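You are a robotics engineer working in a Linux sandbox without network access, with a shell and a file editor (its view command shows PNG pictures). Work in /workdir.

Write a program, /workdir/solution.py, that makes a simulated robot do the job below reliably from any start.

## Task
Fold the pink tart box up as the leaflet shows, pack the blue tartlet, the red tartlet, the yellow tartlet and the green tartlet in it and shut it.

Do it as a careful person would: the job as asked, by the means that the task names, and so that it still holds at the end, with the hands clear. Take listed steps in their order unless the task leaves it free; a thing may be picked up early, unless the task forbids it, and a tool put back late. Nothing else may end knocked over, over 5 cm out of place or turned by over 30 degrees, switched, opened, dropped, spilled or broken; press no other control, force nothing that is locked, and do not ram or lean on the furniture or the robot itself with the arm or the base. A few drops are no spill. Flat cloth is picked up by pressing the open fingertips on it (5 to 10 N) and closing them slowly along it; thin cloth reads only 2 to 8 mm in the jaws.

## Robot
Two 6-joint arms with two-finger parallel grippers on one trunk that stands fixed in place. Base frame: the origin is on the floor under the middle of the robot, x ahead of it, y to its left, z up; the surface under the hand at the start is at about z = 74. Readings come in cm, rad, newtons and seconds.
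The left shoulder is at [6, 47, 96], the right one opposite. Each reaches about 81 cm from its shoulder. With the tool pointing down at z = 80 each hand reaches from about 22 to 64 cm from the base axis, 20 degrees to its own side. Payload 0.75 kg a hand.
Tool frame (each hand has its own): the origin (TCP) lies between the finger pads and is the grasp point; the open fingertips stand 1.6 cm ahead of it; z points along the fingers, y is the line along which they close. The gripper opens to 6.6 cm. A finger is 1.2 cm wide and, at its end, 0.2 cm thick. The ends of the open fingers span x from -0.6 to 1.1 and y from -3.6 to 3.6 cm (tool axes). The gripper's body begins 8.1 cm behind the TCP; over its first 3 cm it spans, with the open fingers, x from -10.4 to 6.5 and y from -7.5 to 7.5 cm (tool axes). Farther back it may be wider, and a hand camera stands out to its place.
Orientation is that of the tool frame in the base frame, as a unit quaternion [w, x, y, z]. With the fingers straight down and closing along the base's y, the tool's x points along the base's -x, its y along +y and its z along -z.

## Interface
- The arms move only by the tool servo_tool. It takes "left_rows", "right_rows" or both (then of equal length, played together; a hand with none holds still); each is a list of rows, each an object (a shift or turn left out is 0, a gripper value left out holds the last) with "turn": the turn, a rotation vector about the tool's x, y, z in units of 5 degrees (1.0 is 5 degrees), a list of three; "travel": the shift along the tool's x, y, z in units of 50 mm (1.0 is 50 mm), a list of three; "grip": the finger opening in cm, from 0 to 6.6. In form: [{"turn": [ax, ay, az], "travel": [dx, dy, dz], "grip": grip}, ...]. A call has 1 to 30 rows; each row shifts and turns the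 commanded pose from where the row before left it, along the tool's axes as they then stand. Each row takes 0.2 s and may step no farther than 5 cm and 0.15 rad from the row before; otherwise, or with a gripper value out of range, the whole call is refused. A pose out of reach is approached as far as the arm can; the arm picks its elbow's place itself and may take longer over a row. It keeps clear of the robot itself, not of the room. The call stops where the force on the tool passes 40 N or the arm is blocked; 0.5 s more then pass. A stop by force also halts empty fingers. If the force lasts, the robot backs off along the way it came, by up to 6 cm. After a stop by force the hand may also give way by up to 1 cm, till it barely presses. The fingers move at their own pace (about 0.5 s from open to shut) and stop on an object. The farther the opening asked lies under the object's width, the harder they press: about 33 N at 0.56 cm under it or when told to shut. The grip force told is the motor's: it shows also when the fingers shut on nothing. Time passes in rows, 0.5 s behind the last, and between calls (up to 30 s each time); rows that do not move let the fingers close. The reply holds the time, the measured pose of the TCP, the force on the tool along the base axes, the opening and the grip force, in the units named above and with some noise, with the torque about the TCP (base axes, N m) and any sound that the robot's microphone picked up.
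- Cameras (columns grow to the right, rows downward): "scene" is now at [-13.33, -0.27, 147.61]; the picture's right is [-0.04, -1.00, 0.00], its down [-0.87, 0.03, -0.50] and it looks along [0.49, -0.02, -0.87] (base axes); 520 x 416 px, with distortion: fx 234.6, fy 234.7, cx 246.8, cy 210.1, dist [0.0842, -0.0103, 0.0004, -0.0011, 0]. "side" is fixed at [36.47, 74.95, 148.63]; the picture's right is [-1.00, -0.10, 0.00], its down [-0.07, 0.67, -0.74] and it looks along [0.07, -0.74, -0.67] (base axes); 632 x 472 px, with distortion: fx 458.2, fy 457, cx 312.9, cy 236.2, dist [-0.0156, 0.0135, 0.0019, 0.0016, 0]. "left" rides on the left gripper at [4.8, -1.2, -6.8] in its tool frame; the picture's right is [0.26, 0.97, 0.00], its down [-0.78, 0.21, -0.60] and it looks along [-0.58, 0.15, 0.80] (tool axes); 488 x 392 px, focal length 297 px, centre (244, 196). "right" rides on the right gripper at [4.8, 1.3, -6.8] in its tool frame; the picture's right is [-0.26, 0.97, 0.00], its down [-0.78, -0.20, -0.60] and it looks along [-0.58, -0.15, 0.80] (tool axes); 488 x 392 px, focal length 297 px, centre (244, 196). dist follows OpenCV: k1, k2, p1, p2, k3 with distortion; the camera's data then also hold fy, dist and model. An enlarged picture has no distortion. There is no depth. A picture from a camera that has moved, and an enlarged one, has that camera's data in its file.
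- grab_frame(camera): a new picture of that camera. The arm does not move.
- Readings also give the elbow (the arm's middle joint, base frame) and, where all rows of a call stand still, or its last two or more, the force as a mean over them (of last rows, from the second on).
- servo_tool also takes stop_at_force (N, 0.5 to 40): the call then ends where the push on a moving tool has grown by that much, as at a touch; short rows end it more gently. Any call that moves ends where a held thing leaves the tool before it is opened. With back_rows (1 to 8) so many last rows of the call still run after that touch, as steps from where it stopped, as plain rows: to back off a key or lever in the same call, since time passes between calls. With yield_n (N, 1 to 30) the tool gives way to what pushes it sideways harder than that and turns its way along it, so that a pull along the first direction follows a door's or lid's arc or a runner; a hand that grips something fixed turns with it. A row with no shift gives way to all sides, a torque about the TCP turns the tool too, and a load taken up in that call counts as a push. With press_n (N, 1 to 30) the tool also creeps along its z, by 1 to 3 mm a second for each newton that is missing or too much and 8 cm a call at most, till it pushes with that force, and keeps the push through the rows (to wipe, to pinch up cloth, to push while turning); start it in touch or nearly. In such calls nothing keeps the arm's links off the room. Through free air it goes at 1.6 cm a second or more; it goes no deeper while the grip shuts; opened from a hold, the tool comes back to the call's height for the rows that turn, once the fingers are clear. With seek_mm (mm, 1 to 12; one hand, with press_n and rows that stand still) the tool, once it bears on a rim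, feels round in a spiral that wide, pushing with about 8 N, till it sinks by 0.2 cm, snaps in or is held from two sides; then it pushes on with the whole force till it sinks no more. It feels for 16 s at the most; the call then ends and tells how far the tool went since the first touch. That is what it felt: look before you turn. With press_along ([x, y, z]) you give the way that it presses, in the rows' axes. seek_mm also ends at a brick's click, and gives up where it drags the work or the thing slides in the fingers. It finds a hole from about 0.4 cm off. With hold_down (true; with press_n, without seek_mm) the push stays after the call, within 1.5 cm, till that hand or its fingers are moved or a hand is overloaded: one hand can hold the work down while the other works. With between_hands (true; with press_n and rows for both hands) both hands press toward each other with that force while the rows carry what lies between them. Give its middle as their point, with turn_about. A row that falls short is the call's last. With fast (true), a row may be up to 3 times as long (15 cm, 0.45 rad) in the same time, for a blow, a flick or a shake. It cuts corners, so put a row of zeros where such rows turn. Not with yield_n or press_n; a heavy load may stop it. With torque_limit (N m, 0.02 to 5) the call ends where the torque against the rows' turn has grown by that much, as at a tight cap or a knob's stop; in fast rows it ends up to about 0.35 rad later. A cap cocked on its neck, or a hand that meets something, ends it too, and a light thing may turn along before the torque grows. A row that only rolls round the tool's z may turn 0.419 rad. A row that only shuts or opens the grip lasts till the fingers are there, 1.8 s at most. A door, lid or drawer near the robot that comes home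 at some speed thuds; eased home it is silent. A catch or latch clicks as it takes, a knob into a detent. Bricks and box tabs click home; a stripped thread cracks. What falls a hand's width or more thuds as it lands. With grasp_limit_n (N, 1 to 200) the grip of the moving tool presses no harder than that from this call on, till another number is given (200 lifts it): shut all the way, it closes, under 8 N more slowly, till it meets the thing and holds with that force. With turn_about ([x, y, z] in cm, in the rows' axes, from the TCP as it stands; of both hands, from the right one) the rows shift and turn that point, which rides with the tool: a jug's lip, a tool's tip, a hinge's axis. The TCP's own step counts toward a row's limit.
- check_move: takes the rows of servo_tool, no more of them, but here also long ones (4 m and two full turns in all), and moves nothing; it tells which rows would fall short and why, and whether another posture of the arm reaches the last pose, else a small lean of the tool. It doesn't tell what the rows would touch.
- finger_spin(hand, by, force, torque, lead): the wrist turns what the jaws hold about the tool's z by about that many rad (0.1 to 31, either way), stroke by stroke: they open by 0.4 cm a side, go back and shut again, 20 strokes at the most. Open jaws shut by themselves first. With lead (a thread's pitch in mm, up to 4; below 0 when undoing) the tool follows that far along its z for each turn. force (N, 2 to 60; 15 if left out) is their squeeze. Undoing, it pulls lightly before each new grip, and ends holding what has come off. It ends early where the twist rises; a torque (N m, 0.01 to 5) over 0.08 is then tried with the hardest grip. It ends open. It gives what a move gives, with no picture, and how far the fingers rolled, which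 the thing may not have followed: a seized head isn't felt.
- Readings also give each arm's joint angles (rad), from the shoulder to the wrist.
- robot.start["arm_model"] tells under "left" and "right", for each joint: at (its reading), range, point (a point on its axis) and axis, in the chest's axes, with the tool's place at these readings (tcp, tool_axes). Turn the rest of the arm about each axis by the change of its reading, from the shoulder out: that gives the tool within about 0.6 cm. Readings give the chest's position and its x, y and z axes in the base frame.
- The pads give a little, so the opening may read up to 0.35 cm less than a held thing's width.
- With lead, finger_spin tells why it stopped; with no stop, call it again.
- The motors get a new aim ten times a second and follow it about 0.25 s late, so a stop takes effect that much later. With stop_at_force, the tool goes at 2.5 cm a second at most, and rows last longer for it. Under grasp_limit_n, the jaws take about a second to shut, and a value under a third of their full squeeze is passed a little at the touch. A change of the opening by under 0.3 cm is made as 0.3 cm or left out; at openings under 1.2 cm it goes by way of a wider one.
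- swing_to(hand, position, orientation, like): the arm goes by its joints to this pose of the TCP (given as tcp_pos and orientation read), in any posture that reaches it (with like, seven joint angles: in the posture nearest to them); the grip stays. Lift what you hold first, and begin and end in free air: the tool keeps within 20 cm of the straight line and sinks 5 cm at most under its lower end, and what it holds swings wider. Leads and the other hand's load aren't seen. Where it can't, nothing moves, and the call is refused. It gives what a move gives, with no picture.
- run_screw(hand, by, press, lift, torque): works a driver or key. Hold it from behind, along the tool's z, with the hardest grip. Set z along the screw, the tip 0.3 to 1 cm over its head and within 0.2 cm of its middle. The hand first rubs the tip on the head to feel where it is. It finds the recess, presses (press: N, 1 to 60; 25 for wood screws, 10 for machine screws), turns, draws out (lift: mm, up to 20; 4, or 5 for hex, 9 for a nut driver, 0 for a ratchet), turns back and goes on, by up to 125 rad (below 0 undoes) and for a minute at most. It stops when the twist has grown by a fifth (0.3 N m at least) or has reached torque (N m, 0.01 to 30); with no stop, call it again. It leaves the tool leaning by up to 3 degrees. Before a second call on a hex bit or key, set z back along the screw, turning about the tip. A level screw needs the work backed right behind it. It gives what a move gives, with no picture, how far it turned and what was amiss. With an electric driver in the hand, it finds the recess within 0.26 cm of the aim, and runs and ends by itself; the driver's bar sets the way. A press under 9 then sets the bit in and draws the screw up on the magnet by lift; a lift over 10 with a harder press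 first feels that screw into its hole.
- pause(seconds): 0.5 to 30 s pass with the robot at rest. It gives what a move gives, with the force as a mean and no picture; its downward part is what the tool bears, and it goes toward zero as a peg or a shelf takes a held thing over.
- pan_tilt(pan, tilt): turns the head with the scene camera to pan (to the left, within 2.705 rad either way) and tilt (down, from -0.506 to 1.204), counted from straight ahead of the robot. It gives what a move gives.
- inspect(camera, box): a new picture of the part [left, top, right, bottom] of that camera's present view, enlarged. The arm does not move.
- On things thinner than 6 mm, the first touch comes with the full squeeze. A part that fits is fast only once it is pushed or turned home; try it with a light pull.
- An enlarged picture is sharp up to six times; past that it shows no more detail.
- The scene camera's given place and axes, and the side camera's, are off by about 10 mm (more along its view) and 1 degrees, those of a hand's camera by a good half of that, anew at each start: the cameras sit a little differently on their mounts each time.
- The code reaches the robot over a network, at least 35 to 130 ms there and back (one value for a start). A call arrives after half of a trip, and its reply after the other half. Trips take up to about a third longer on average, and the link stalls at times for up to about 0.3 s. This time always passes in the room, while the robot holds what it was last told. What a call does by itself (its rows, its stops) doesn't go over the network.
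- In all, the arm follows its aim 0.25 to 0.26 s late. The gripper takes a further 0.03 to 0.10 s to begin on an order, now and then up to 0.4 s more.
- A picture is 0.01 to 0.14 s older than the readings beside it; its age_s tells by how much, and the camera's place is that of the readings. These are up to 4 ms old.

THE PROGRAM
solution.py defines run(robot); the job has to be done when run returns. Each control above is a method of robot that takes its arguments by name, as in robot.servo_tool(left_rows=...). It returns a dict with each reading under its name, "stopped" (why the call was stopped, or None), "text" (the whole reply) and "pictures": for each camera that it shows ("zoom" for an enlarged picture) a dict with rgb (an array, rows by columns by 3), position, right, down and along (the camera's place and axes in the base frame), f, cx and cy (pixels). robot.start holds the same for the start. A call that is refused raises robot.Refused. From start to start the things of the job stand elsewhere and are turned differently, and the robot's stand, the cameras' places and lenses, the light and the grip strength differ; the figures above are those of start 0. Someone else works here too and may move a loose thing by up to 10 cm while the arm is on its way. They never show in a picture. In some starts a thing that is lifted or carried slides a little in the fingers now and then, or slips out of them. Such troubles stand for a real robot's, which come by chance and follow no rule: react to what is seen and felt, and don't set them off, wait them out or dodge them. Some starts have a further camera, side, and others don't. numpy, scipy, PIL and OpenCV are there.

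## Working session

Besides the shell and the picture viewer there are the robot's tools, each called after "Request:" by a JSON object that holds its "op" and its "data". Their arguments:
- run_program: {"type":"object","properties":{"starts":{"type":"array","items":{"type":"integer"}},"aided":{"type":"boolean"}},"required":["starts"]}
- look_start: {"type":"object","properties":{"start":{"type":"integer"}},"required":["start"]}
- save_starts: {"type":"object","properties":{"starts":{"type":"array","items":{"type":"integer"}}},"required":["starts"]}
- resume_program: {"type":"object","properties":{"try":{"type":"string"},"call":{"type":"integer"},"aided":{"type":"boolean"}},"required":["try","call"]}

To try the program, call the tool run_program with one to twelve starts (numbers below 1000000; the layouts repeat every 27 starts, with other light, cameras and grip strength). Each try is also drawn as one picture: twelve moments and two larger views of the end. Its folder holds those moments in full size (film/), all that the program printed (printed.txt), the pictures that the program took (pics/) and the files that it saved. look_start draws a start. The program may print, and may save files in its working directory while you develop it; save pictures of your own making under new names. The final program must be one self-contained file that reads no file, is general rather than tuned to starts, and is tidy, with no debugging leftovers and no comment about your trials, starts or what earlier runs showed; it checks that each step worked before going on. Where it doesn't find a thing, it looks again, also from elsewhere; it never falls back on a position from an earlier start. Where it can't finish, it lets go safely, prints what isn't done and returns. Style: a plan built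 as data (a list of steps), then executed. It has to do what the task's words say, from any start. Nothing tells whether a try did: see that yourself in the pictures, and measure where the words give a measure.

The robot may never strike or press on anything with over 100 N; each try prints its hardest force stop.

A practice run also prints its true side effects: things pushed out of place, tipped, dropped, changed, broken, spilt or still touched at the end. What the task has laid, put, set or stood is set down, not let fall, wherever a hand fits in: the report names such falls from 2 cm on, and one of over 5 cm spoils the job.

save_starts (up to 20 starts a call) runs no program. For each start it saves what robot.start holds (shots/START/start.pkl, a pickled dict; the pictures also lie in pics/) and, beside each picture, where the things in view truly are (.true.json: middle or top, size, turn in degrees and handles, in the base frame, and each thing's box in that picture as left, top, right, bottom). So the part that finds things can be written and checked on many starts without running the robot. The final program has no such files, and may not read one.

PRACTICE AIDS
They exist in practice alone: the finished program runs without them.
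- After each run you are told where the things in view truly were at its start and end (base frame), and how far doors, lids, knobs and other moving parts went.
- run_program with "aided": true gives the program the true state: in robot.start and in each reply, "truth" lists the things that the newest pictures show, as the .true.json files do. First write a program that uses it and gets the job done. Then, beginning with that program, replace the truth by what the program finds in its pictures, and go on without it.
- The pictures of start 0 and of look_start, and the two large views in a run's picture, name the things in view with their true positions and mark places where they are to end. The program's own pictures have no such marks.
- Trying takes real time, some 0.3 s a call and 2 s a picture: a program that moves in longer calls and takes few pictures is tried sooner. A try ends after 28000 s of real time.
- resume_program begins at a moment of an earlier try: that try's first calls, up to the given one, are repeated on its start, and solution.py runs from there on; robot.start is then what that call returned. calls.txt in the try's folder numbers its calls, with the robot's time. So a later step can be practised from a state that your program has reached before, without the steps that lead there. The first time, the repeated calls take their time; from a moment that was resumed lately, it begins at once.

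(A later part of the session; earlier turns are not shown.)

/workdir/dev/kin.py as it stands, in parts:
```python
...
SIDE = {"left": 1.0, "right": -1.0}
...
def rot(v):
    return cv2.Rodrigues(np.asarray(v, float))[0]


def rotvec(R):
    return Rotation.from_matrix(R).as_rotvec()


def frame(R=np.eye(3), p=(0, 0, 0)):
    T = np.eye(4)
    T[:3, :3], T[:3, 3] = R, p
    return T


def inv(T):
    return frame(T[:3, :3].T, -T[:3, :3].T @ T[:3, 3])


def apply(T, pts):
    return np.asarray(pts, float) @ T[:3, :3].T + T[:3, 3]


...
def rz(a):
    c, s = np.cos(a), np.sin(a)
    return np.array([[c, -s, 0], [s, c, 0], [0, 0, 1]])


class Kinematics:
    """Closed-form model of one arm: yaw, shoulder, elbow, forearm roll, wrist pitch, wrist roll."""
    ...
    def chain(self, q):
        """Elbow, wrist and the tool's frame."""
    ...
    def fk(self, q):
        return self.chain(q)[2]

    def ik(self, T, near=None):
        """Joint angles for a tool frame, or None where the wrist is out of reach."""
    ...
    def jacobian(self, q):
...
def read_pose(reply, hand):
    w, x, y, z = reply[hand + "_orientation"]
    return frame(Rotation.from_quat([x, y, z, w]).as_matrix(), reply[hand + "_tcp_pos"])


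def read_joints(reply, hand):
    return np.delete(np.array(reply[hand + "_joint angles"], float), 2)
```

```bash
cd /workdir && cat > dev/sheet.py <<'E'
import sys,glob
from PIL import Image, ImageDraw
def sheet(fs,cols=4,w=None,out='/workdir/pics/t.png',labels=None):
    ims=[Image.open(f).convert('RGB') if isinstance(f,str) else Image.fromarray(f) for f in fs]
    w=w or max(i.width for i in ims)
    ims=[i.resize((w,int(i.height*w/i.width)),Image.LANCZOS) for i in ims]; h=max(i.height for i in ims)
    W=Image.new('RGB',(w*min(cols,len(ims)),h*((len(ims)+cols-1)//cols)))
    for k,i in enumerate(ims):
        lab=labels[k] if labels else (fs[k].split('/')[-1] if isinstance(fs[k],str) else str(k))
        ImageDraw.Draw(i).text((3,3),str(lab),fill=(255,255,0)); W.paste(i,(w*(k%cols),h*(k//cols)))
    W.save(out)
if __name__=='__main__':
    sheet(sys.argv[3:],int(sys.argv[1]),int(sys.argv[2]))
E
python3 dev/sheet.py 4 400 $(ls runs/006_start3/pics/*.png | sed -n '5~4p;6~4p' | head -12)
```

```text
(no output)
```

View /workdir/pics/t.png

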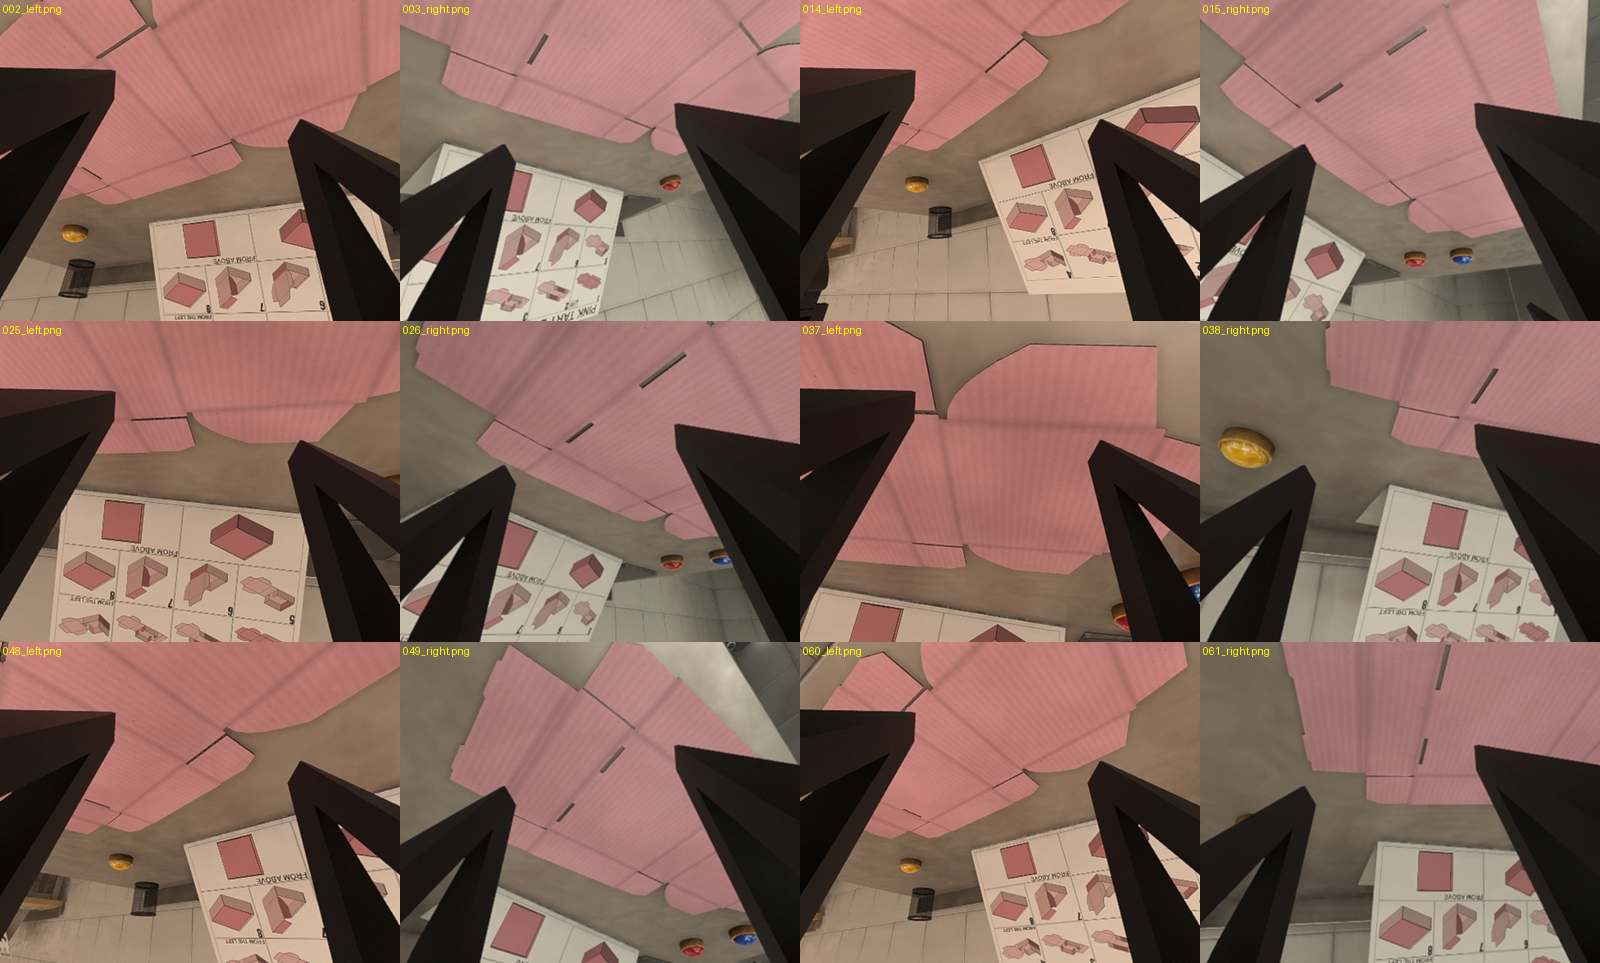

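```bash
cd /workdir && cat > /tmp/t.py <<'E'
import sys,json; sys.path.insert(0,'/workdir/dev')
from kin import *
from PIL import Image
def load(f):
    p=json.load(open(f+'.json')); p['rgb']=np.array(Image.open(f+'.png').convert('RGB')); return p
p=load('runs/003_start3/pics/006_zoom')
C=frame(np.c_[p['right'],p['down'],p['along']],p['position'])
B=frame(rz(np.radians(6.1)),[45.4,-3.6,74.3])
S=28
ys,xs=np.meshgrid(np.arange(38,-24,-1/S),np.arange(18,-18,-1/S))
P=apply(inv(C)@B,np.stack([xs,ys,0*xs],-1))
u=(P[...,0]/P[...,2]*p['f']+p['cx']).astype('f4');v=(P[...,1]/P[...,2]*p['f']+p['cy']).astype('f4')
o=cv2.remap(p['rgb'],u,v,cv2.INTER_CUBIC)
Image.fromarray(o).save('pics/t.png')
E
python3 /tmp/t.py
```

```text
(no output)
```

View /workdir/pics/t.png

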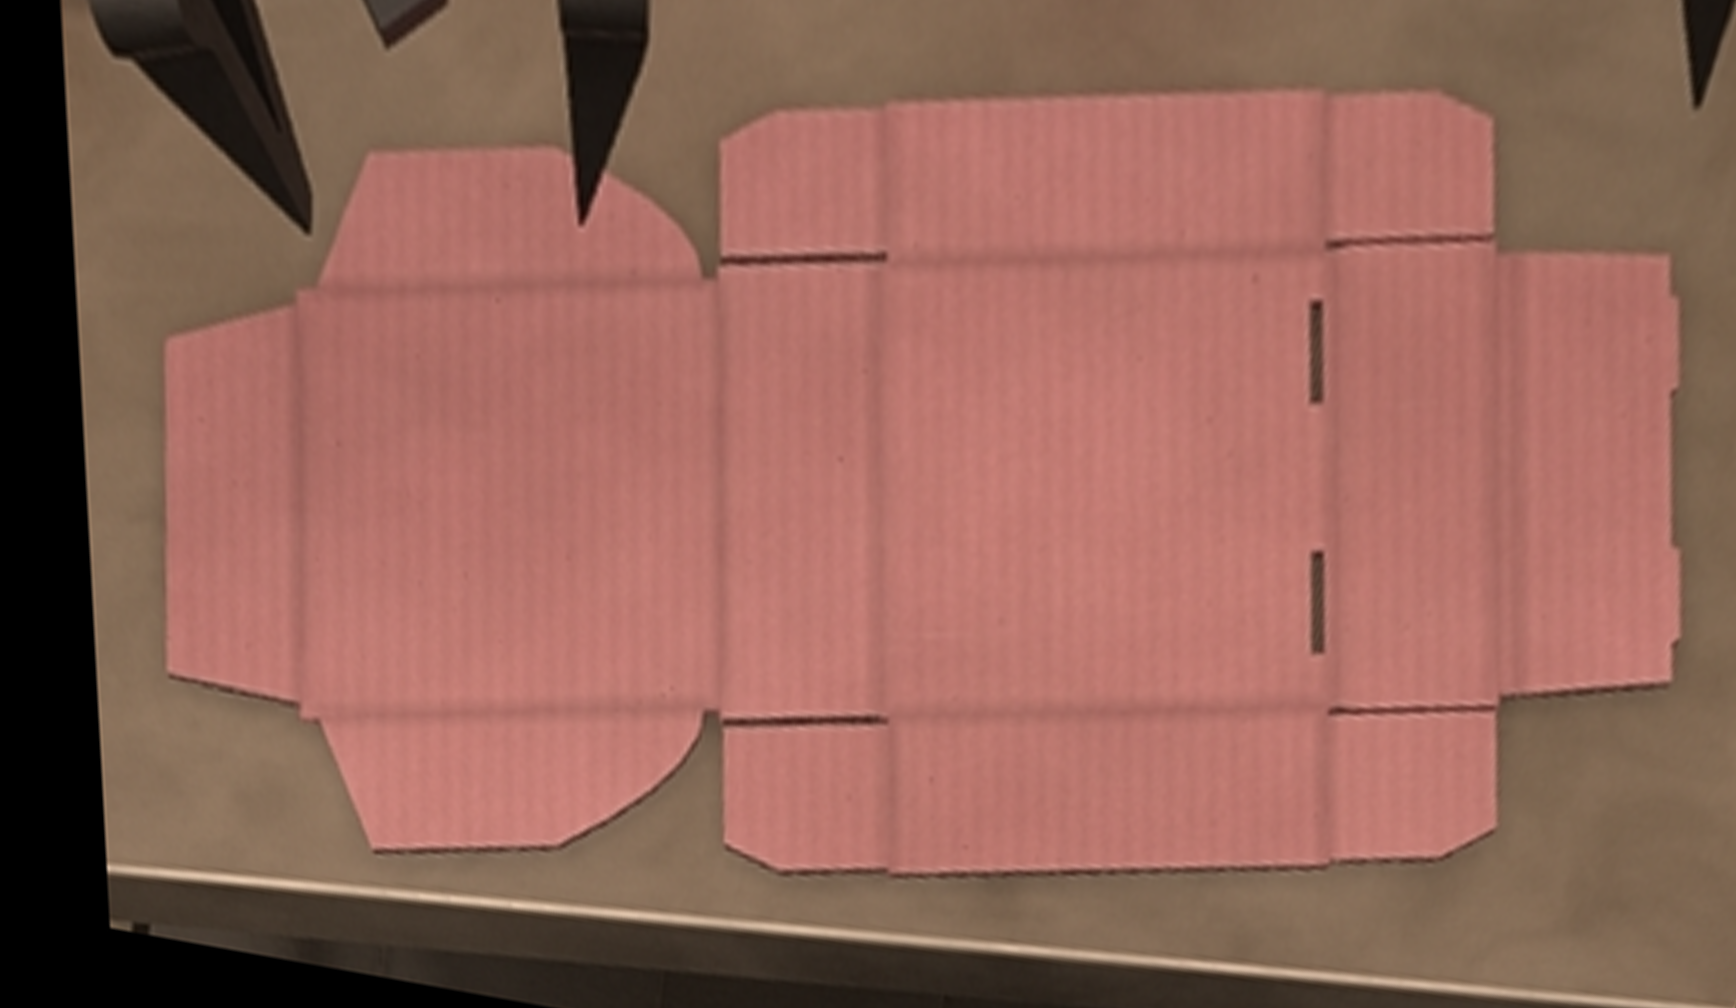

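```bash
cd /workdir && cat > dev/blank.py <<'E'
CARD = 0.28
WING = [(7.7, 14.5), (8.7, 14.65), (9.9, 15.5), (11.3, 17.3), (12.55, 19.7), (12.55, 26.55), (7.7, 28.45)]
HALF = ([(0, -19.87), (2.8, -19.87), (2.9, -20.19), (6.0, -20.19), (6.15, -19.87), (7.7, -19.87), (7.7, -13.86), (8.16, -13.86),
         (8.35, -13.7), (12.7, -13.7), (13.7, -11.7), (13.7, -7.82), (13.87, -7.82), (13.87, 7.82), (13.7, 7.82), (13.7, 11.7),
         (12.7, 13.7), (8.35, 13.7), (8.16, 13.86), (7.7, 13.86)] + WING + [(7.7, 29.16), (7.2, 29.16), (6.1, 33.95), (0, 33.95)])
OUTLINE = np.array(HALF + [(-x, y) for x, y in HALF[-2:0:-1]])
E
cat > dev/fit0.py <<'E'
from scipy.ndimage import map_coordinates
from scipy.optimize import least_squares
def cam_frame(p): 
    R=np.c_[p['right'],p['down'],p['along']]; u,_,v=np.linalg.svd(R); return frame(u@v,p['position'])
def project(p,T,P):
    Q=apply(T,P); return np.stack([Q[...,0]/Q[...,2]*p['f']+p['cx'],Q[...,1]/Q[...,2]*p['f']+p['cy']],-1),Q[...,2]
def pinkness(rgb):
    f=cv2.GaussianBlur(rgb.astype('f4'),(0,0),0.8); return (f[...,0]+f[...,2])/2-f[...,1], f.max(-1)
def samples(poly,step=0.4):
    P=[];N=[]
    for a,b in zip(poly,np.roll(poly,-1,0)):
        L=np.linalg.norm(b-a)
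        if L<0.8: continue
        n=int(L/step); t=(np.arange(n)+.5)/n
        P+=list(a+t[:,None]*(b-a)); d=(b-a)/L; N+=[[d[1],-d[0]]]*n
    return np.array(P),np.array(N)
def delta(x): return frame(rot(x[3:]),x[:3])
def fit_flat(p,T,radii=(40,25,12,6,4,3),extra=False):
    """T: box->camera"""
    P,N=samples(OUTLINE)
    for s in (1,-1):
        a,b=samples(np.array([(s*4.45-1.8,-7.65),(s*4.45-1.8,-7.2),(s*4.45+1.8,-7.2),(s*4.45+1.8,-7.65)]))
    P=np.c_[P,np.full(len(P),CARD)];N=np.c_[N,np.zeros(len(P))]
    m,br=pinkness(p['rgb']); H,W=m.shape; T0=T.copy(); x=np.zeros(6)
    dark=cv2.dilate((cv2.erode((br<55).astype('u1'),np.ones((5,5)))),np.ones((11,11)))
    for rad in radii:
        T=delta(x)@T0
        uv,z=project(p,T,P); n=project(p,T,P+0.01*np.cross([0,0,1],N))[0]-uv; n=np.c_[n[:,1],-n[:,0]]; n/=np.linalg.norm(n,axis=1)[:,None]
        n*=np.sign(((project(p,T,P+.01*N)[0]-uv)*n).sum(1))[:,None]
        t=np.arange(-rad-2,rad+2.1,0.5); S=uv[:,None]+t[None,:,None]*n[:,None]
        v=map_coordinates(m,[S[...,1],S[...,0]],order=1,cval=np.nan); d=map_coordinates(dark,[S[...,1],S[...,0]],order=0,cval=1)
        g=v[:,:-8]-v[:,8:]; g[(d[:,:-8]>0)|(d[:,8:]>0)|np.isnan(g)]=0
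        g=g*np.exp(-.5*(t[4:-4]/rad/1.2)**2)
        k=g.argmax(1); ok=(g.max(1)>12)&(z>3)&(k>0)&(k<g.shape[1]-1)
        w=np.maximum(g-0.6*g.max(1)[:,None],0)*(np.abs(np.arange(g.shape[1])-k[:,None])<6); off=(w*t[4:-4]).sum(1)/(w.sum(1)+1e-9)
        Q=(uv+off[:,None]*n)[ok]
        if ok.sum()<20: return None
        f=lambda x:np.r_[((project(p,delta(x)@T0,P[ok])[0]-Q)*n[ok]).sum(1),x[:3]/2*rad/6,x[3:]/.1*rad/6]
        r=least_squares(f,x,loss='cauchy',f_scale=max(.7,rad/5),x_scale=[1,1,1,.03,.03,.03]); x=r.x
    res=f(x)[:-6]; cov=np.linalg.inv(r.jac.T@r.jac)
    out=(delta(x)@T0,ok.sum(),np.median(np.abs(res)),np.sqrt(np.diag(cov)))
    return out+(P[ok],Q,n[ok]) if extra else out
def draw(p,T):
    im=p['rgb'].copy(); P=samples(OUTLINE,.3)[0]; uv,z=project(p,T,np.c_[P,np.full(len(P),CARD)])
    for a in uv[z>1]:
        if np.abs(a).max()<2000: cv2.circle(im,tuple(np.round(a*4).astype(int)),3,(0,255,0),-1,cv2.LINE_AA,2)
    return im
E
cat > /tmp/t.py <<'E'
import sys,pickle,glob; sys.path.insert(0,'/workdir/dev')
for f in ('kin','blank','fit0'): exec(open(f'/workdir/dev/{f}.py').read())
from sheet import sheet
np.set_printoptions(precision=2,suppress=True,linewidth=200)
ims=[]
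for run in sorted(glob.glob('/workdir/runs/006*')):
  log=pickle.load(open(f'{run}/log.pkl','rb'))
  th={t['name']:t for t in log[0][1]['truth']}; b=th['pink tart box']
  d=np.array(th['pink tart box lid']['centre'])-b['centre']
  B=frame(rz(np.arctan2(d[1],d[0])-np.pi/2),b['centre'][:2]+[74])
  for h in SIDE:
    print(run[-7:],h)
    for i,(c,r,P) in enumerate(log):
        if h not in P: continue
        p=P[h]; C=cam_frame(p); o=fit_flat(p,inv(C)@B)
        if o is None: continue
        Ct=B@inv(o[0]); T=read_pose(r,h); Tt=Ct@inv(C)@T
        if o[1]>70 and o[2]<.6: print(i,read_joints(r,h).round(1),o[1],o[2].round(2),'dp',Tt[:3,3]-T[:3,3],'dr tool',np.degrees(rotvec(T[:3,:3].T@Tt[:3,:3])).round(1),'sd',o[3][:3].max().round(2))
        if run.endswith('t3') and i%12==1: ims.append(draw(p,o[0]))
sheet(ims,5,360)
E
python3 /tmp/t.py
```

```text
start24 left
0 [0.9 0.3 1.3 0.  1.6 0.9] 173 0.11 dp [ 0.96 -0.01 -0.14] dr tool [-0.4 -1.5  0.3] sd 0.28
1 [ 1.   0.2  1.9 -0.6  0.6  1.5] 120 0.11 dp [-0.16 -0.02  0.11] dr tool [ 0.8 -1.6  1.4] sd 0.53
3 [ 1.   0.2  1.9 -0.5  0.6  1.5] 112 0.12 dp [-0.21 -0.02  0.1 ] dr tool [ 0.9 -1.5  1.4] sd 0.54
7 [ 0.8  0.2  2.   0.3  0.6 -1. ] 216 0.11 dp [ 0.28 -1.37  0.22] dr tool [-2.4 -0.2  1.1] sd 0.07
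9 [ 0.8  0.2  2.   0.2  0.6 -0.9] 204 0.17 dp [ 0.23 -1.29  0.31] dr tool [-2.5 -0.4  1.1] sd 0.09
13 [ 0.8  0.2  1.9 -0.2  0.7  0.2] 116 0.13 dp [ 0.82 -0.29  0.17] dr tool [-0.4 -2.3  1.5] sd 0.43
15 [ 0.7  0.2  1.8 -0.2  0.7  0.2] 76 0.15 dp [ 0.73 -0.25  0.33] dr tool [-0.3 -2.4  1.2] sd 0.56
19 [ 0.9  0.2  2.   0.1  0.9 -0.6] 232 0.17 dp [ 0.6  -1.19  0.07] dr tool [-2.2 -0.7  0.9] sd 0.1
21 [ 0.8  0.1  2.   0.1  0.9 -0.6] 254 0.18 dp [ 0.65 -1.19  0.05] dr tool [-2.3 -0.7  1. ] sd 0.08
25 [0.8 0.4 1.5 0.  1.2 0.3] 134 0.12 dp [ 0.8  -0.33 -0.22] dr tool [-1.1 -2.2  1. ] sd 0.49
27 [0.8 0.4 1.5 0.  1.3 0.3] 175 0.14 dp [ 0.97 -0.43 -0.3 ] dr tool [-1.2 -1.7  0.6] sd 0.07
31 [ 1.   0.3  1.8 -0.3  0.8  1.2] 114 0.14 dp [ 0.56 -0.04  0.1 ] dr tool [ 0.3 -1.3  1.1] sd 0.16
33 [ 1.   0.3  1.8 -0.2  0.8  1.2] 129 0.15 dp [ 0.62 -0.04  0.05] dr tool [ 0.3 -1.3  1.1] sd 0.14
37 [ 0.7  0.4  1.5  0.   1.2 -0.4] 182 0.15 dp [ 0.81 -0.99 -0.19] dr tool [-2.3 -1.1  0.6] sd 0.1
39 [ 0.7  0.5  1.4 -0.   1.2 -0.4] 176 0.16 dp [ 0.77 -1.03 -0.08] dr tool [-2.4 -1.1  0.6] sd 0.11
43 [ 0.9  0.2  2.  -0.5  0.6  0.8] 88 0.16 dp [ 0.66 -0.09  0.39] dr tool [ 1.2 -2.   1.5] sd 0.53
49 [ 0.7  0.4  1.8  0.2  0.7 -0.8] 173 0.14 dp [ 0.54 -1.08  0.05] dr tool [-2.4 -0.6  0.9] sd 0.07
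51 [ 0.7  0.4  1.8  0.3  0.7 -0.9] 160 0.12 dp [ 0.56 -1.06 -0.  ] dr tool [-2.4 -0.6  1. ] sd 0.09
55 [ 0.8  0.3  1.8  0.1  0.7 -0. ] 116 0.09 dp [ 0.36 -0.72  0.1 ] dr tool [-2.3 -2.1  1.1] sd 0.43
57 [ 0.8  0.3  1.8  0.1  0.7 -0. ] 113 0.11 dp [ 0.53 -0.79  0.06] dr tool [-2.2 -2.   0.9] sd 0.45
start24 right
0 [0.7 0.1 1.6 0.  1.4 0.7] 86 0.16 dp [-1.59  1.28 -0.57] dr tool [ 1.  -2.5 -1.3] sd 1.11
1 [ 0.8  0.3  1.7 -0.   0.9 -0.5] 203 0.08 dp [-0.44  0.07 -0.21] dr tool [-0.2  0.  -1.2] sd 0.13
3 [ 0.7  0.3  1.7 -0.1  0.9 -0.6] 163 0.1 dp [-0.35 -0.   -0.48] dr tool [-0.  -0.3 -1.4] sd 0.25
7 [ 0.9  0.4  1.6 -0.   1.2  0.4] 161 0.24 dp [-0.68  0.6  -0.37] dr tool [ 0.  -0.5 -1.1] sd 0.18
9 [0.9 0.3 1.6 0.  1.1 0.5] 158 0.18 dp [-0.63  0.64 -0.2 ] dr tool [ 0.1 -0.2 -1. ] sd 0.34
13 [ 0.8  0.4  2.  -0.2  0.6  0.6] 72 0.07 dp [-0.29  0.35 -0.65] dr tool [-0.3 -0.9 -1.7] sd 2.32
15 [ 0.8  0.3  1.9 -0.2  0.5  0.7] 74 0.08 dp [-0.58  0.21 -0.75] dr tool [-1.  -1.7 -2.6] sd 1.55
19 [ 0.9  0.2  2.   0.3  0.7 -0.6] 223 0.09 dp [-0.59  0.23 -0.22] dr tool [-0.1 -0.  -1.1] sd 0.07
21 [ 0.9  0.1  2.   0.3  0.7 -0.6] 201 0.12 dp [-0.58  0.21 -0.21] dr tool [-0.1 -0.  -1.1] sd 0.13
25 [ 0.7  0.1  2.1  0.8  0.5 -1.5] 218 0.11 dp [-0.49  0.15 -0.29] dr tool [-0.2 -0.  -1.2] sd 0.09
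27 [ 0.7  0.1  2.1  0.8  0.6 -1.5] 213 0.13 dp [-0.51  0.13 -0.31] dr tool [-0.2  0.  -1.2] sd 0.1
31 [ 0.8  0.2  2.1 -0.   0.5  0.4] 111 0.11 dp [-0.27  0.68 -0.37] dr tool [-0.4 -0.2 -1.3] sd 0.34
33 [0.8 0.3 2.1 0.  0.5 0.4] 127 0.12 dp [-0.47  0.7  -0.3 ] dr tool [-0.3 -0.2 -1.4] sd 0.06
37 [ 0.7  0.4  1.7 -0.1  0.9  0. ] 103 0.08 dp [-0.65  0.64 -0.45] dr tool [ 0.8 -0.4 -1. ] sd 0.27
39 [ 0.7  0.4  1.7 -0.1  0.9  0. ] 96 0.07 dp [-0.92  0.34 -1.05] dr tool [ 1.6 -2.1 -1.7] sd 1.01
43 [ 1.1 -0.   2.3 -0.7  0.5  1.6] 188 0.1 dp [-0.16  0.84 -0.34] dr tool [-0.6 -0.2 -1.1] sd 0.12
45 [ 1.2 -0.   2.3 -0.7  0.5  1.6] 183 0.1 dp [-0.09  0.79 -0.31] dr tool [-0.6 -0.1 -1. ] sd 0.13
51 [ 0.9  0.4  1.9 -0.2  0.7  0.7] 76 0.08 dp [-0.28 -1.35 -1.62] dr tool [-1.9 -3.7 -4.7] sd 3.28
55 [ 0.9  0.4  1.8 -0.3  0.6  0.5] 106 0.07 dp [-0.68  0.65 -0.74] dr tool [ 0.7 -1.2 -1.4] sd 0.36
57 [ 0.9  0.4  1.8 -0.4  0.7  0.6] 99 0.07 dp [-0.81  0.23 -1.09] dr tool [ 0.5 -2.3 -2. ] sd 0.35
start25 left
0 [0.9 0.5 1.1 0.  1.6 0.9] 124 0.1 dp [ 0.13 -0.64 -0.11] dr tool [ 1.7 -4.2 -0. ] sd 0.61
1 [ 1.   0.1  2.3 -0.1  0.6  0.9] 166 0.13 dp [ 0.08 -1.24  0.01] dr tool [ 2.2 -2.6  1.9] sd 0.04
3 [ 1.   0.1  2.3 -0.1  0.6  1. ] 146 0.09 dp [ 0.07 -1.22 -0.02] dr tool [ 2.3 -2.5  1.9] sd 0.05
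7 [ 1.   0.1  2.   0.1  0.8 -0.9] 176 0.12 dp [-0.23 -1.41  0.06] dr tool [-2.5 -0.3  1.4] sd 0.1
9 [ 0.9  0.2  2.   0.1  0.9 -0.9] 167 0.13 dp [-0.18 -1.24  0.07] dr tool [-2.5 -0.1  1.4] sd 0.1
13 [ 0.9  0.2  2.2 -0.1  0.6 -0.1] 191 0.09 dp [-0.2  -1.64 -0.01] dr tool [-1.2 -2.9  1.8] sd 0.05
15 [ 0.9  0.1  2.2 -0.2  0.6 -0.1] 205 0.1 dp [-0.2  -1.68  0.02] dr tool [-1.3 -2.9  1.8] sd 0.05
19 [ 1.   0.1  2.1 -0.1  0.7  0.6] 124 0.09 dp [ 0.07 -1.49  0.02] dr tool [ 0.9 -3.2  1.6] sd 0.14
21 [ 1.   0.1  2.1 -0.2  0.7  0.6] 114 0.08 dp [-0.21 -1.36  0.17] dr tool [ 1.1 -3.5  2. ] sd 0.46
25 [ 0.8  0.1  2.   0.1  0.9 -0.6] 230 0.17 dp [-0.12 -1.34 -0.14] dr tool [-2.9 -1.5  1.2] sd 0.08
27 [ 0.8  0.2  2.   0.1  0.9 -0.5] 229 0.16 dp [ 0.07 -1.24 -0.32] dr tool [-2.9 -1.5  1.2] sd 0.05
31 [ 0.9  0.   2.1 -0.5  0.5  0.3] 83 0.07 dp [-1.7  -2.96  0.33] dr tool [-3.6 -3.   1.9] sd 1.87
33 [ 0.9 -0.   2.1 -0.4  0.6  0.4] 82 0.06 dp [-1.47 -2.5   0.36] dr tool [-2.1 -3.6  2.2] sd 2.13
37 [ 0.8  0.2  1.8 -0.1  1.  -0. ] 124 0.08 dp [-0.53 -1.64  0.07] dr tool [-3.5 -3.3  0.9] sd 0.47
39 [ 0.7  0.2  1.8 -0.   0.9 -0. ] 99 0.06 dp [-0.92 -2.02  0.1 ] dr tool [-5.  -3.3  0.9] sd 1.65
43 [ 0.7  0.3  2.   0.5  0.5 -0.5] 125 0.1 dp [-0.44 -1.17  0.02] dr tool [-3.  -2.   1.8] sd 0.28
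45 [ 0.7  0.3  1.9  0.6  0.5 -0.5] 120 0.08 dp [-0.6  -1.15  0.18] dr tool [-3.2 -1.9  1.9] sd 0.3
49 [ 1.   0.2  2.2 -0.3  0.5  0.7] 112 0.09 dp [-0.36 -1.44  0.29] dr tool [ 2.2 -2.9  2.2] sd 0.22
51 [ 1.   0.1  2.2 -0.3  0.6  0.7] 143 0.09 dp [-0.05 -1.41  0.22] dr tool [ 2.  -2.9  2.1] sd 0.14
55 [ 1.   0.1  2.  -0.2  0.7  0.1] 171 0.11 dp [-0.52 -1.83  0.1 ] dr tool [-1.6 -3.2  1.5] sd 0.12
57 [ 1.   0.1  2.  -0.2  0.7 -0. ] 186 0.13 dp [-0.57 -1.83  0.12] dr tool [-1.7 -3.1  1.6] sd 0.11
start25 right
0 [0.9 0.2 1.4 0.  1.6 0.9] 113 0.14 dp [ 1.46  1.2  -0.89] dr tool [ 1.8 -3.6 -2.5] sd 0.56
1 [ 1.   0.2  2.1  0.   0.8 -0.6] 201 0.14 dp [-0.29  1.94 -0.84] dr tool [ 3.2  0.2 -5.1] sd 0.15
3 [ 1.   0.2  2.1 -0.   0.7 -0.6] 184 0.1 dp [-0.4  2.  -0.8] dr tool [ 3.   0.1 -5.1] sd 0.19
7 [ 0.8  0.2  2.1 -0.3  0.6  0.8] 86 0.08 dp [ 0.7   1.44 -0.5 ] dr tool [ 0.2 -3.9 -6.2] sd 0.31
9 [ 0.9  0.2  2.  -0.3  0.6  0.9] 81 0.09 dp [ 0.58  1.44 -0.42] dr tool [-0.2 -4.1 -6.2] sd 0.32
13 [ 0.8  0.2  2.  -0.   1.  -0.4] 243 0.15 dp [ 0.29  1.82 -0.94] dr tool [ 4.  -0.3 -4.4] sd 0.06
15 [ 0.9  0.2  1.9 -0.   1.  -0.4] 257 0.19 dp [ 0.17  1.9  -0.96] dr tool [ 4.  -0.3 -4.3] sd 0.05
19 [ 1.   0.3  2.  -0.   0.8 -0.3] 187 0.21 dp [ 0.05  1.91 -0.91] dr tool [ 3.4 -0.6 -4.9] sd 0.07
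21 [ 0.9  0.3  2.1 -0.   0.8 -0.4] 160 0.18 dp [ 0.11  1.87 -0.87] dr tool [ 3.4 -0.2 -4.9] sd 0.07
25 [ 0.9  0.4  1.8 -0.   0.8  0.3] 101 0.09 dp [0.18 1.11 0.08] dr tool [ 2.2 -1.8 -4.7] sd 0.68
27 [ 0.9  0.4  1.8 -0.1  0.8  0.4] 110 0.08 dp [0.27 0.92 0.04] dr tool [ 1.9 -1.8 -4.8] sd 0.7
31 [ 0.8  0.5  1.6  0.   0.9 -0. ] 107 0.09 dp [ 0.14  1.11 -0.38] dr tool [ 3.4 -1.1 -4.4] sd 0.42
33 [ 0.8  0.6  1.7  0.1  1.  -0. ] 76 0.13 dp [-0.44  0.73 -0.56] dr tool [ 4.  -1.4 -3.5] sd 2.41
37 [ 0.9  0.3  1.9 -0.1  0.8  0.5] 93 0.07 dp [ 0.69  1.94 -0.66] dr tool [ 2.3 -3.2 -4.9] sd 0.37
39 [ 1.   0.3  1.9 -0.1  0.8  0.5] 116 0.07 dp [ 0.53  1.93 -0.81] dr tool [ 2.4 -3.4 -5.1] sd 0.5
43 [ 1.   0.1  2.  -0.   1.   0.9] 137 0.11 dp [ 1.01  1.1  -0.81] dr tool [ 0.7 -3.4 -4.9] sd 0.18
45 [ 1.   0.1  2.  -0.1  1.   0.9] 128 0.1 dp [ 1.22  1.01 -0.84] dr tool [ 0.5 -3.6 -4.8] sd 0.19
49 [0.9 0.2 2.  0.  0.9 0.2] 195 0.12 dp [ 0.67  1.58 -1.03] dr tool [ 3.1 -2.4 -4.8] sd 0.09
51 [ 0.9  0.2  2.  -0.   0.9  0.2] 175 0.14 dp [ 0.62  1.65 -1.  ] dr tool [ 3.  -2.5 -4.9] sd 0.18
55 [ 0.9  0.2  2.  -0.   0.6 -0.2] 152 0.08 dp [ 0.25  2.02 -0.41] dr tool [ 2.2 -1.4 -5.8] sd 0.26
57 [ 0.9  0.1  2.  -0.   0.6 -0.3] 147 0.08 dp [ 0.17  2.04 -0.27] dr tool [ 2.4 -1.2 -5.7] sd 0.31
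_start3 left
0 [0.9 0.2 1.5 0.  1.5 0.9] 195 0.13 dp [ 0.83 -0.05 -0.16] dr tool [ 2.3  2.3 -5.1] sd 0.19
1 [ 0.9  0.2  1.9 -0.2  0.8  0.3] 161 0.13 dp [ 0.47 -0.72 -0.2 ] dr tool [ 1.1 -0.  -6.9] sd 0.15
3 [ 0.9  0.2  1.9 -0.2  0.8  0.3] 128 0.07 dp [ 0.69 -0.62 -0.17] dr tool [ 1.2 -0.  -6.9] sd 0.21
7 [ 0.8  0.2  1.9 -0.2  0.6 -0.1] 126 0.09 dp [-0.06 -0.93 -0.05] dr tool [-0.9 -0.7 -7. ] sd 0.49
9 [ 0.8  0.2  1.9 -0.3  0.5 -0.2] 132 0.1 dp [ 0.1  -0.84  0.05] dr tool [-0.7 -0.7 -7.2] sd 0.46
13 [ 0.8  0.3  1.8 -0.4  0.6  0.7] 91 0.13 dp [0.77 0.19 0.08] dr tool [ 1.7  0.2 -6.8] sd 0.39
15 [ 0.8  0.4  1.9 -0.4  0.6  0.7] 95 0.12 dp [ 0.84  0.44 -0.14] dr tool [ 2.4  0.2 -6.3] sd 0.3
19 [ 0.9  0.4  1.9 -0.1  0.8  0.7] 169 0.16 dp [ 1.   -0.13 -0.08] dr tool [ 1.7  1.  -6.9] sd 0.03
21 [ 0.9  0.4  1.9 -0.1  0.7  0.7] 139 0.14 dp [ 0.96 -0.11 -0.12] dr tool [ 1.7  1.  -7. ] sd 0.04
25 [ 0.7  0.4  1.8  0.   0.6 -0.5] 141 0.13 dp [ 0.32 -0.81  0.29] dr tool [-0.2 -1.  -7.4] sd 0.32
27 [ 0.7  0.3  1.8 -0.   0.5 -0.5] 124 0.1 dp [ 0.24 -0.89  0.64] dr tool [-0.3 -0.3 -7.4] sd 0.42
31 [ 0.9  0.   2.1 -0.2  0.7  0. ] 221 0.15 dp [ 0.45 -0.85 -0.03] dr tool [ 1.1 -0.4 -7. ] sd 0.1
33 [ 0.9  0.   2.1 -0.3  0.8  0. ] 201 0.09 dp [ 0.47 -0.83 -0.23] dr tool [ 1.5 -0.3 -7. ] sd 0.1
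37 [ 0.9  0.   2.1 -0.3  0.6  0.7] 124 0.12 dp [ 0.88  0.01 -0.01] dr tool [ 1.2  0.3 -7. ] sd 0.41
39 [ 0.9  0.1  2.2 -0.4  0.6  0.7] 144 0.12 dp [ 0.89 -0.12 -0.08] dr tool [ 1.2  0.7 -7.3] sd 0.09
43 [ 0.7  0.4  1.4  0.1  1.1 -0.3] 139 0.13 dp [ 0.09 -1.14 -0.07] dr tool [ 0.6 -1.7 -6.2] sd 0.48
45 [ 0.6  0.5  1.4  0.1  1.2 -0.3] 137 0.11 dp [-0.17 -1.21 -0.04] dr tool [-0.  -2.2 -5.8] sd 0.37
49 [ 0.8  0.2  2.  -0.1  0.6  0.4] 98 0.09 dp [0.71 0.22 0.47] dr tool [ 2.2  0.1 -6.7] sd 0.67
51 [ 0.8  0.2  1.9 -0.1  0.6  0.4] 103 0.1 dp [0.79 0.16 0.15] dr tool [ 1.7 -0.5 -6.7] sd 0.5
55 [ 0.8  0.3  1.6  0.   1.1 -0.3] 199 0.13 dp [ 0.13 -1.11 -0.15] dr tool [ 1.4 -1.4 -6.3] sd 0.1
57 [ 0.7  0.4  1.6 -0.   1.1 -0.3] 194 0.19 dp [ 0.23 -1.05 -0.12] dr tool [ 1.6 -1.2 -6.4] sd 0.12
_start3 right
0 [0.7 0.2 1.5 0.  1.5 0.7] 100 0.12 dp [-0.16  0.22 -0.58] dr tool [-0.2 -0.1 -0.7] sd 0.69
1 [ 0.6  0.3  1.8  0.4  0.7 -0.6] 170 0.13 dp [-0.33  0.37 -0.51] dr tool [-0.1  0.4 -0.9] sd 0.16
3 [ 0.6  0.4  1.8  0.3  0.7 -0.6] 140 0.09 dp [-0.69  0.51 -0.55] dr tool [ 0.8  0.2 -0.9] sd 0.24
7 [ 0.7  0.4  1.6  0.1  0.9 -0.7] 200 0.12 dp [-0.57  0.21 -0.41] dr tool [ 0.2  0.7 -0.6] sd 0.11
9 [ 0.7  0.4  1.6  0.1  0.9 -0.6] 203 0.14 dp [-0.67  0.26 -0.44] dr tool [ 0.5  0.6 -0.7] sd 0.11
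13 [ 0.6  0.4  1.8  0.2  0.6 -0.6] 153 0.1 dp [-0.54  0.32 -0.62] dr tool [ 0.5  0.3 -0.9] sd 0.21
15 [ 0.7  0.3  1.8  0.1  0.6 -0.6] 150 0.1 dp [-0.58  0.38 -0.57] dr tool [ 0.6  0.5 -0.7] sd 0.18
25 [ 0.7  0.3  1.7  0.   1.1 -0.3] 227 0.13 dp [-0.62  0.3  -0.46] dr tool [ 0.6  0.4 -0.6] sd 0.12
27 [ 0.8  0.3  1.7  0.1  1.1 -0.2] 222 0.14 dp [-0.57  0.3  -0.49] dr tool [ 0.6  0.3 -0.7] sd 0.1
31 [ 0.7  0.3  1.8 -0.   0.9  0.3] 99 0.11 dp [-0.58  0.3  -0.84] dr tool [ 0.6 -0.9 -1.3] sd 0.5
33 [ 0.7  0.2  1.8 -0.   0.9  0.3] 103 0.09 dp [-0.54  0.26 -0.85] dr tool [ 0.5 -0.8 -1.3] sd 0.52
37 [ 0.8  0.2  1.9  0.1  0.9 -0.5] 272 0.09 dp [-0.49  0.2  -0.39] dr tool [ 0.2  0.6 -0.7] sd 0.05
39 [ 0.7  0.2  1.9  0.1  0.8 -0.5] 206 0.11 dp [-0.57  0.27 -0.56] dr tool [ 0.4  0.5 -0.7] sd 0.11
43 [0.7 0.3 1.9 0.1 0.6 0.4] 105 0.14 dp [-0.14  0.54 -0.46] dr tool [ 0.2  0.1 -0.9] sd 0.14
45 [ 0.7  0.2  2.  -0.   0.7  0.4] 114 0.12 dp [-0.12  0.53 -0.47] dr tool [ 0.3  0.2 -0.8] sd 0.13
49 [ 0.9  0.3  1.6 -0.   1.2 -0. ] 237 0.11 dp [-0.54  0.16 -0.68] dr tool [ 0.7  0.1 -0.6] sd 0.13
51 [ 1.   0.3  1.6 -0.   1.2 -0. ] 250 0.14 dp [-0.49  0.19 -0.6 ] dr tool [ 0.6  0.3 -0.7] sd 0.12
55 [ 0.8  0.4  1.7 -0.   0.9  0.4] 122 0.08 dp [-0.2   0.4  -0.45] dr tool [ 0.3  0.2 -0.8] sd 0.12
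57 [ 0.8  0.4  1.7 -0.   0.9  0.5] 114 0.09 dp [-0.16  0.45 -0.48] dr tool [ 0.4  0.1 -0.8] sd 0.13
```

View /workdir/pics/t.png

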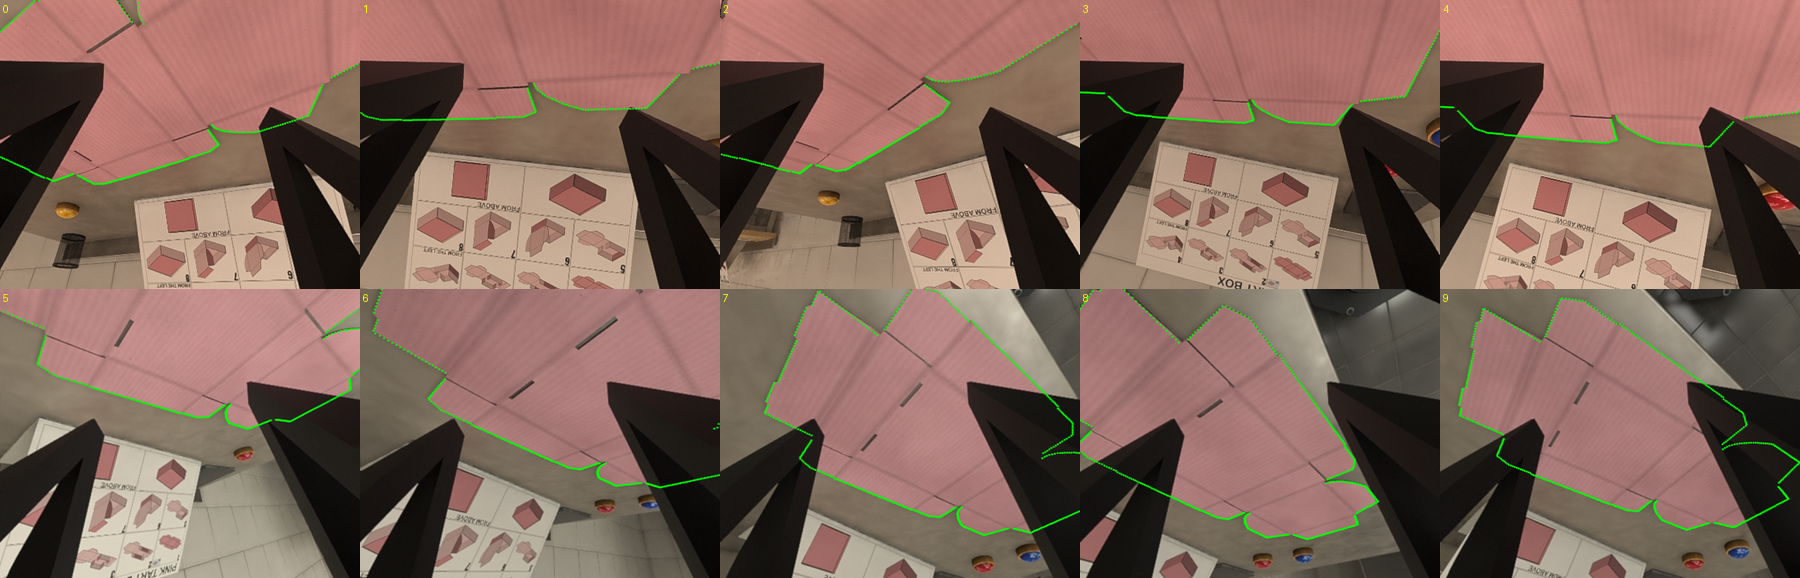

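```bash
cd /workdir && cat > /tmp/t2.py <<'E'
import sys,pickle,glob; sys.path.insert(0,'/workdir/dev')
for f in ('kin','blank','fit0'): exec(open(f'/workdir/dev/{f}.py').read())
np.set_printoptions(precision=2,suppress=True,linewidth=200)
import os
if not os.path.exists('/tmp/obs.pkl'):
  OBS={}
  for run in sorted(glob.glob('/workdir/runs/006*')):
    log=pickle.load(open(f'{run}/log.pkl','rb'))
    th={t['name']:t for t in log[0][1]['truth']}; b=th['pink tart box']
    d=np.array(th['pink tart box lid']['centre'])-b['centre']
    B=frame(rz(np.arctan2(d[1],d[0])-np.pi/2),b['centre'][:2]+[74])
    for h in SIDE:
      L=[]
      for i,(c,r,P) in enumerate(log):
        if h not in P: continue
        p=P[h]; C=cam_frame(p); o=fit_flat(p,inv(C)@B,extra=True)
        if o is None or o[1]<70 or o[2]>.3: continue
        L.append(dict(i=i,q=Kinematics(h).ik(read_pose(r,h),read_joints(r,h)),qc=c[h],M=inv(read_pose(r,h))@C,P=o[4][::2],Q=o[5][::2],n=o[6][::2],T=o[0],sd=o[3][:3].max(),p={k:p[k] for k in('f','cx','cy')}))
      OBS[run[-7:],h]=(B,L)
  pickle.dump(OBS,open('/tmp/obs.pkl','wb'))
OBS=pickle.load(open('/tmp/obs.pkl','rb'))
def grav(k,q):
    e,w,T=k.chain(q); J=k.jacobian(q); g=np.zeros(6)
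    def U(q):
        e,w,T=k.chain(q); return 0.8*(e[2]*.5)+0.9*(e[2]+w[2])/2+1.0*(w[2]*.55+T[2,3]*.45)
    return np.array([-(U(q+1e-4*np.eye(6)[j])-U(q))/1e-4*.0981 for j in range(6)])
for (run,h),(B,L) in OBS.items():
    k=Kinematics(h)
    for o in L: o['g']=grav(k,o['q'])
    gm=np.mean([o['g'] for o in L],0)
    for mode in (0,1,2):
        def cam(x,o):
            dq=x[:6].copy()
            if mode>=1: dq+=x[12:18]*(o['g']-gm)
            if mode>=2: dq+=x[18:24]*np.tanh((o['qc']-o['q']-[0,-.004,0,0,-.003,0])/[.002,.008,.004,.003,.003,.003])
            return k.fk(o['q']+dq)@o['M']@delta(x[6:12])
        def f(x):
            return np.concatenate([((project(o['p'],inv(cam(x,o))@B@delta([x[24],x[25],0,0,0,x[26]]),o['P'])[0]-o['Q'])*o['n']).sum(1) for o in L]+[x[:6]/.1,x[6:9]/.5,x[9:12]/.01,x[12:24]/.05,x[24:]/[.02,.02,.001]])
        r=least_squares(f,np.zeros(27),loss='soft_l1',x_scale='jac'); x=r.x
        err=[]
        for o in L:
            if o['sd']<.2:
                A=cam(x,o)@inv(o['M']); Tt=B@delta([x[24],x[25],0,0,0,x[26]])@inv(o['T'])@inv(o['M']); err.append(A[:3,3]-Tt[:3,3])
        print(run,h,mode,'px %.2f'%np.sqrt(np.mean(np.minimum(r.fun**2,9))),'rms',np.sqrt(np.mean(np.square(err),0)),'dq',np.degrees(x[:6]).round(1),'cam',x[6:9],np.degrees(x[9:12]).round(1),(x[12:18]*1000).round(0) if mode else '',(x[18:24]*1000).round(0) if mode>1 else '')
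E
time python3 /tmp/t2.py
```

```text
start24 left 0 px 0.46 rms [0.08 0.06 0.06] dq [ 0.6  0.1  0.2 -0.9 -1.5 -0.2] cam [0.16 0.67 0.64] [-0.3  0.7  0.4]  
start24 left 1 px 0.46 rms [0.07 0.05 0.06] dq [ 0.6 -0.   0.2 -0.9 -1.5 -0.2] cam [0.14 0.63 0.71] [-0.3  0.7  0.4] [ 0.  0. -0.  4.  4. -0.] 
start24 left 2 px 0.44 rms [0.07 0.05 0.06] dq [ 0.6 -0.1  0.2 -0.9 -1.5 -0.2] cam [0.15 0.62 0.73] [-0.3  0.7  0.4] [ 0.  0. -1.  3.  4. -0.] [-0.  0. -0. -1. -0. -1.]
start24 right 0 px 0.50 rms [0.08 0.09 0.11] dq [ 0.3  0.  -0.4 -0.1  0.  -0.9] cam [ 0.46 -0.59  0.05] [0.2 0.  0.1]  
start24 right 1 px 0.50 rms [0.08 0.09 0.11] dq [ 0.2 -0.  -0.3 -0.1  0.1 -0.9] cam [ 0.48 -0.6   0.06] [0.2 0.  0.1] [ 0.  0. -0.  4. -0.  0.] 
start24 right 2 px 0.48 rms [0.08 0.09 0.11] dq [ 0.2 -0.1 -0.3 -0.1  0.  -0.9] cam [ 0.5  -0.61  0.11] [0.2 0.  0. ] [-0.  0. -0.  4.  2. -0.] [-0. -0. -0.  0. -0. -0.]
start25 left 0 px 0.47 rms [0.15 0.08 0.12] dq [ 1.7 -0.3  0.6 -2.7 -3.1  1.4] cam [-0.11  0.18  0.53] [ 0.  -0.3 -0.1]  
start25 left 1 px 0.45 rms [0.15 0.09 0.12] dq [ 1.7 -0.2  0.4 -2.7 -3.   1.5] cam [-0.09  0.18  0.53] [ 0.  -0.3 -0.1] [ 0. -0.  1.  5.  1. -0.] 
start25 left 2 px 0.44 rms [0.14 0.08 0.12] dq [ 1.7 -0.2  0.5 -2.8 -3.1  1.4] cam [-0.1   0.18  0.52] [ 0.  -0.3 -0.2] [-0. -0.  1.  4.  0. -0.] [-0.  0.  0. -0.  0.  0.]
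start25 right 0 px 0.60 rms [0.12 0.08 0.13] dq [ 1.6  0.3 -0.  -3.5 -1.9 -1.3] cam [0.5  0.44 1.2 ] [ 0.1 -0.1 -0.5]  
start25 right 1 px 0.58 rms [0.12 0.06 0.12] dq [ 1.7 -0.1  0.2 -3.5 -1.9 -1.3] cam [0.5  0.38 1.38] [ 0.3 -0.2 -0.5] [-0.  1. -1.  9.  8.  0.] 
start25 right 2 px 0.55 rms [0.1  0.06 0.11] dq [ 1.8  0.   0.3 -3.6 -2.  -1.3] cam [0.49 0.4  1.32] [ 0.2 -0.2 -0.4] [-0.  0. -0. -9.  7.  0.] [ 0.  0.  0. -0. -0.  1.]
_start3 left 0 px 0.48 rms [0.16 0.1  0.07] dq [-0.9 -0.2  0.1  3.  -0.4  3.6] cam [-0.33  0.53  0.79] [-0.1  0.3 -0.1]  
_start3 left 1 px 0.44 rms [0.13 0.09 0.08] dq [-1.  -0.6  0.6  3.  -0.7  3.7] cam [-0.41  0.53  0.88] [0.  0.4 0. ] [ 0.  1. -0. -3.  1. -0.] 
_start3 left 2 px 0.40 rms [0.14 0.09 0.07] dq [-1.  -0.6  0.6  3.  -0.6  3.8] cam [-0.39  0.5   0.92] [0.  0.3 0.1] [-0.  1. -1. -3.  2. -0.] [-0.  0. -0. -1. -0.  0.]
_start3 right 0 px 0.49 rms [0.1  0.08 0.16] dq [ 0.   0.3 -0.3 -0.3  0.4 -0.4] cam [ 0.54 -0.31  0.13] [ 0.2 -0.1 -0.2]  
_start3 right 1 px 0.47 rms [0.09 0.06 0.13] dq [ 0.  -0.1  0.  -0.3  0.2 -0.4] cam [ 0.57 -0.35  0.31] [ 0.4 -0.1 -0.2] [ 0.  0.  1. -9.  7.  0.] 
_start3 right 2 px 0.46 rms [0.08 0.06 0.13] dq [ 0.  -0.1  0.  -0.3  0.2 -0.4] cam [ 0.56 -0.35  0.31] [ 0.4 -0.1 -0.2] [ 0.  0.  1. -7.  7.  0.] [-0.  0. -0. -0. -0.  0.]
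real	0m20.154s
user	0m34.706s
sys	0m0.263s
```

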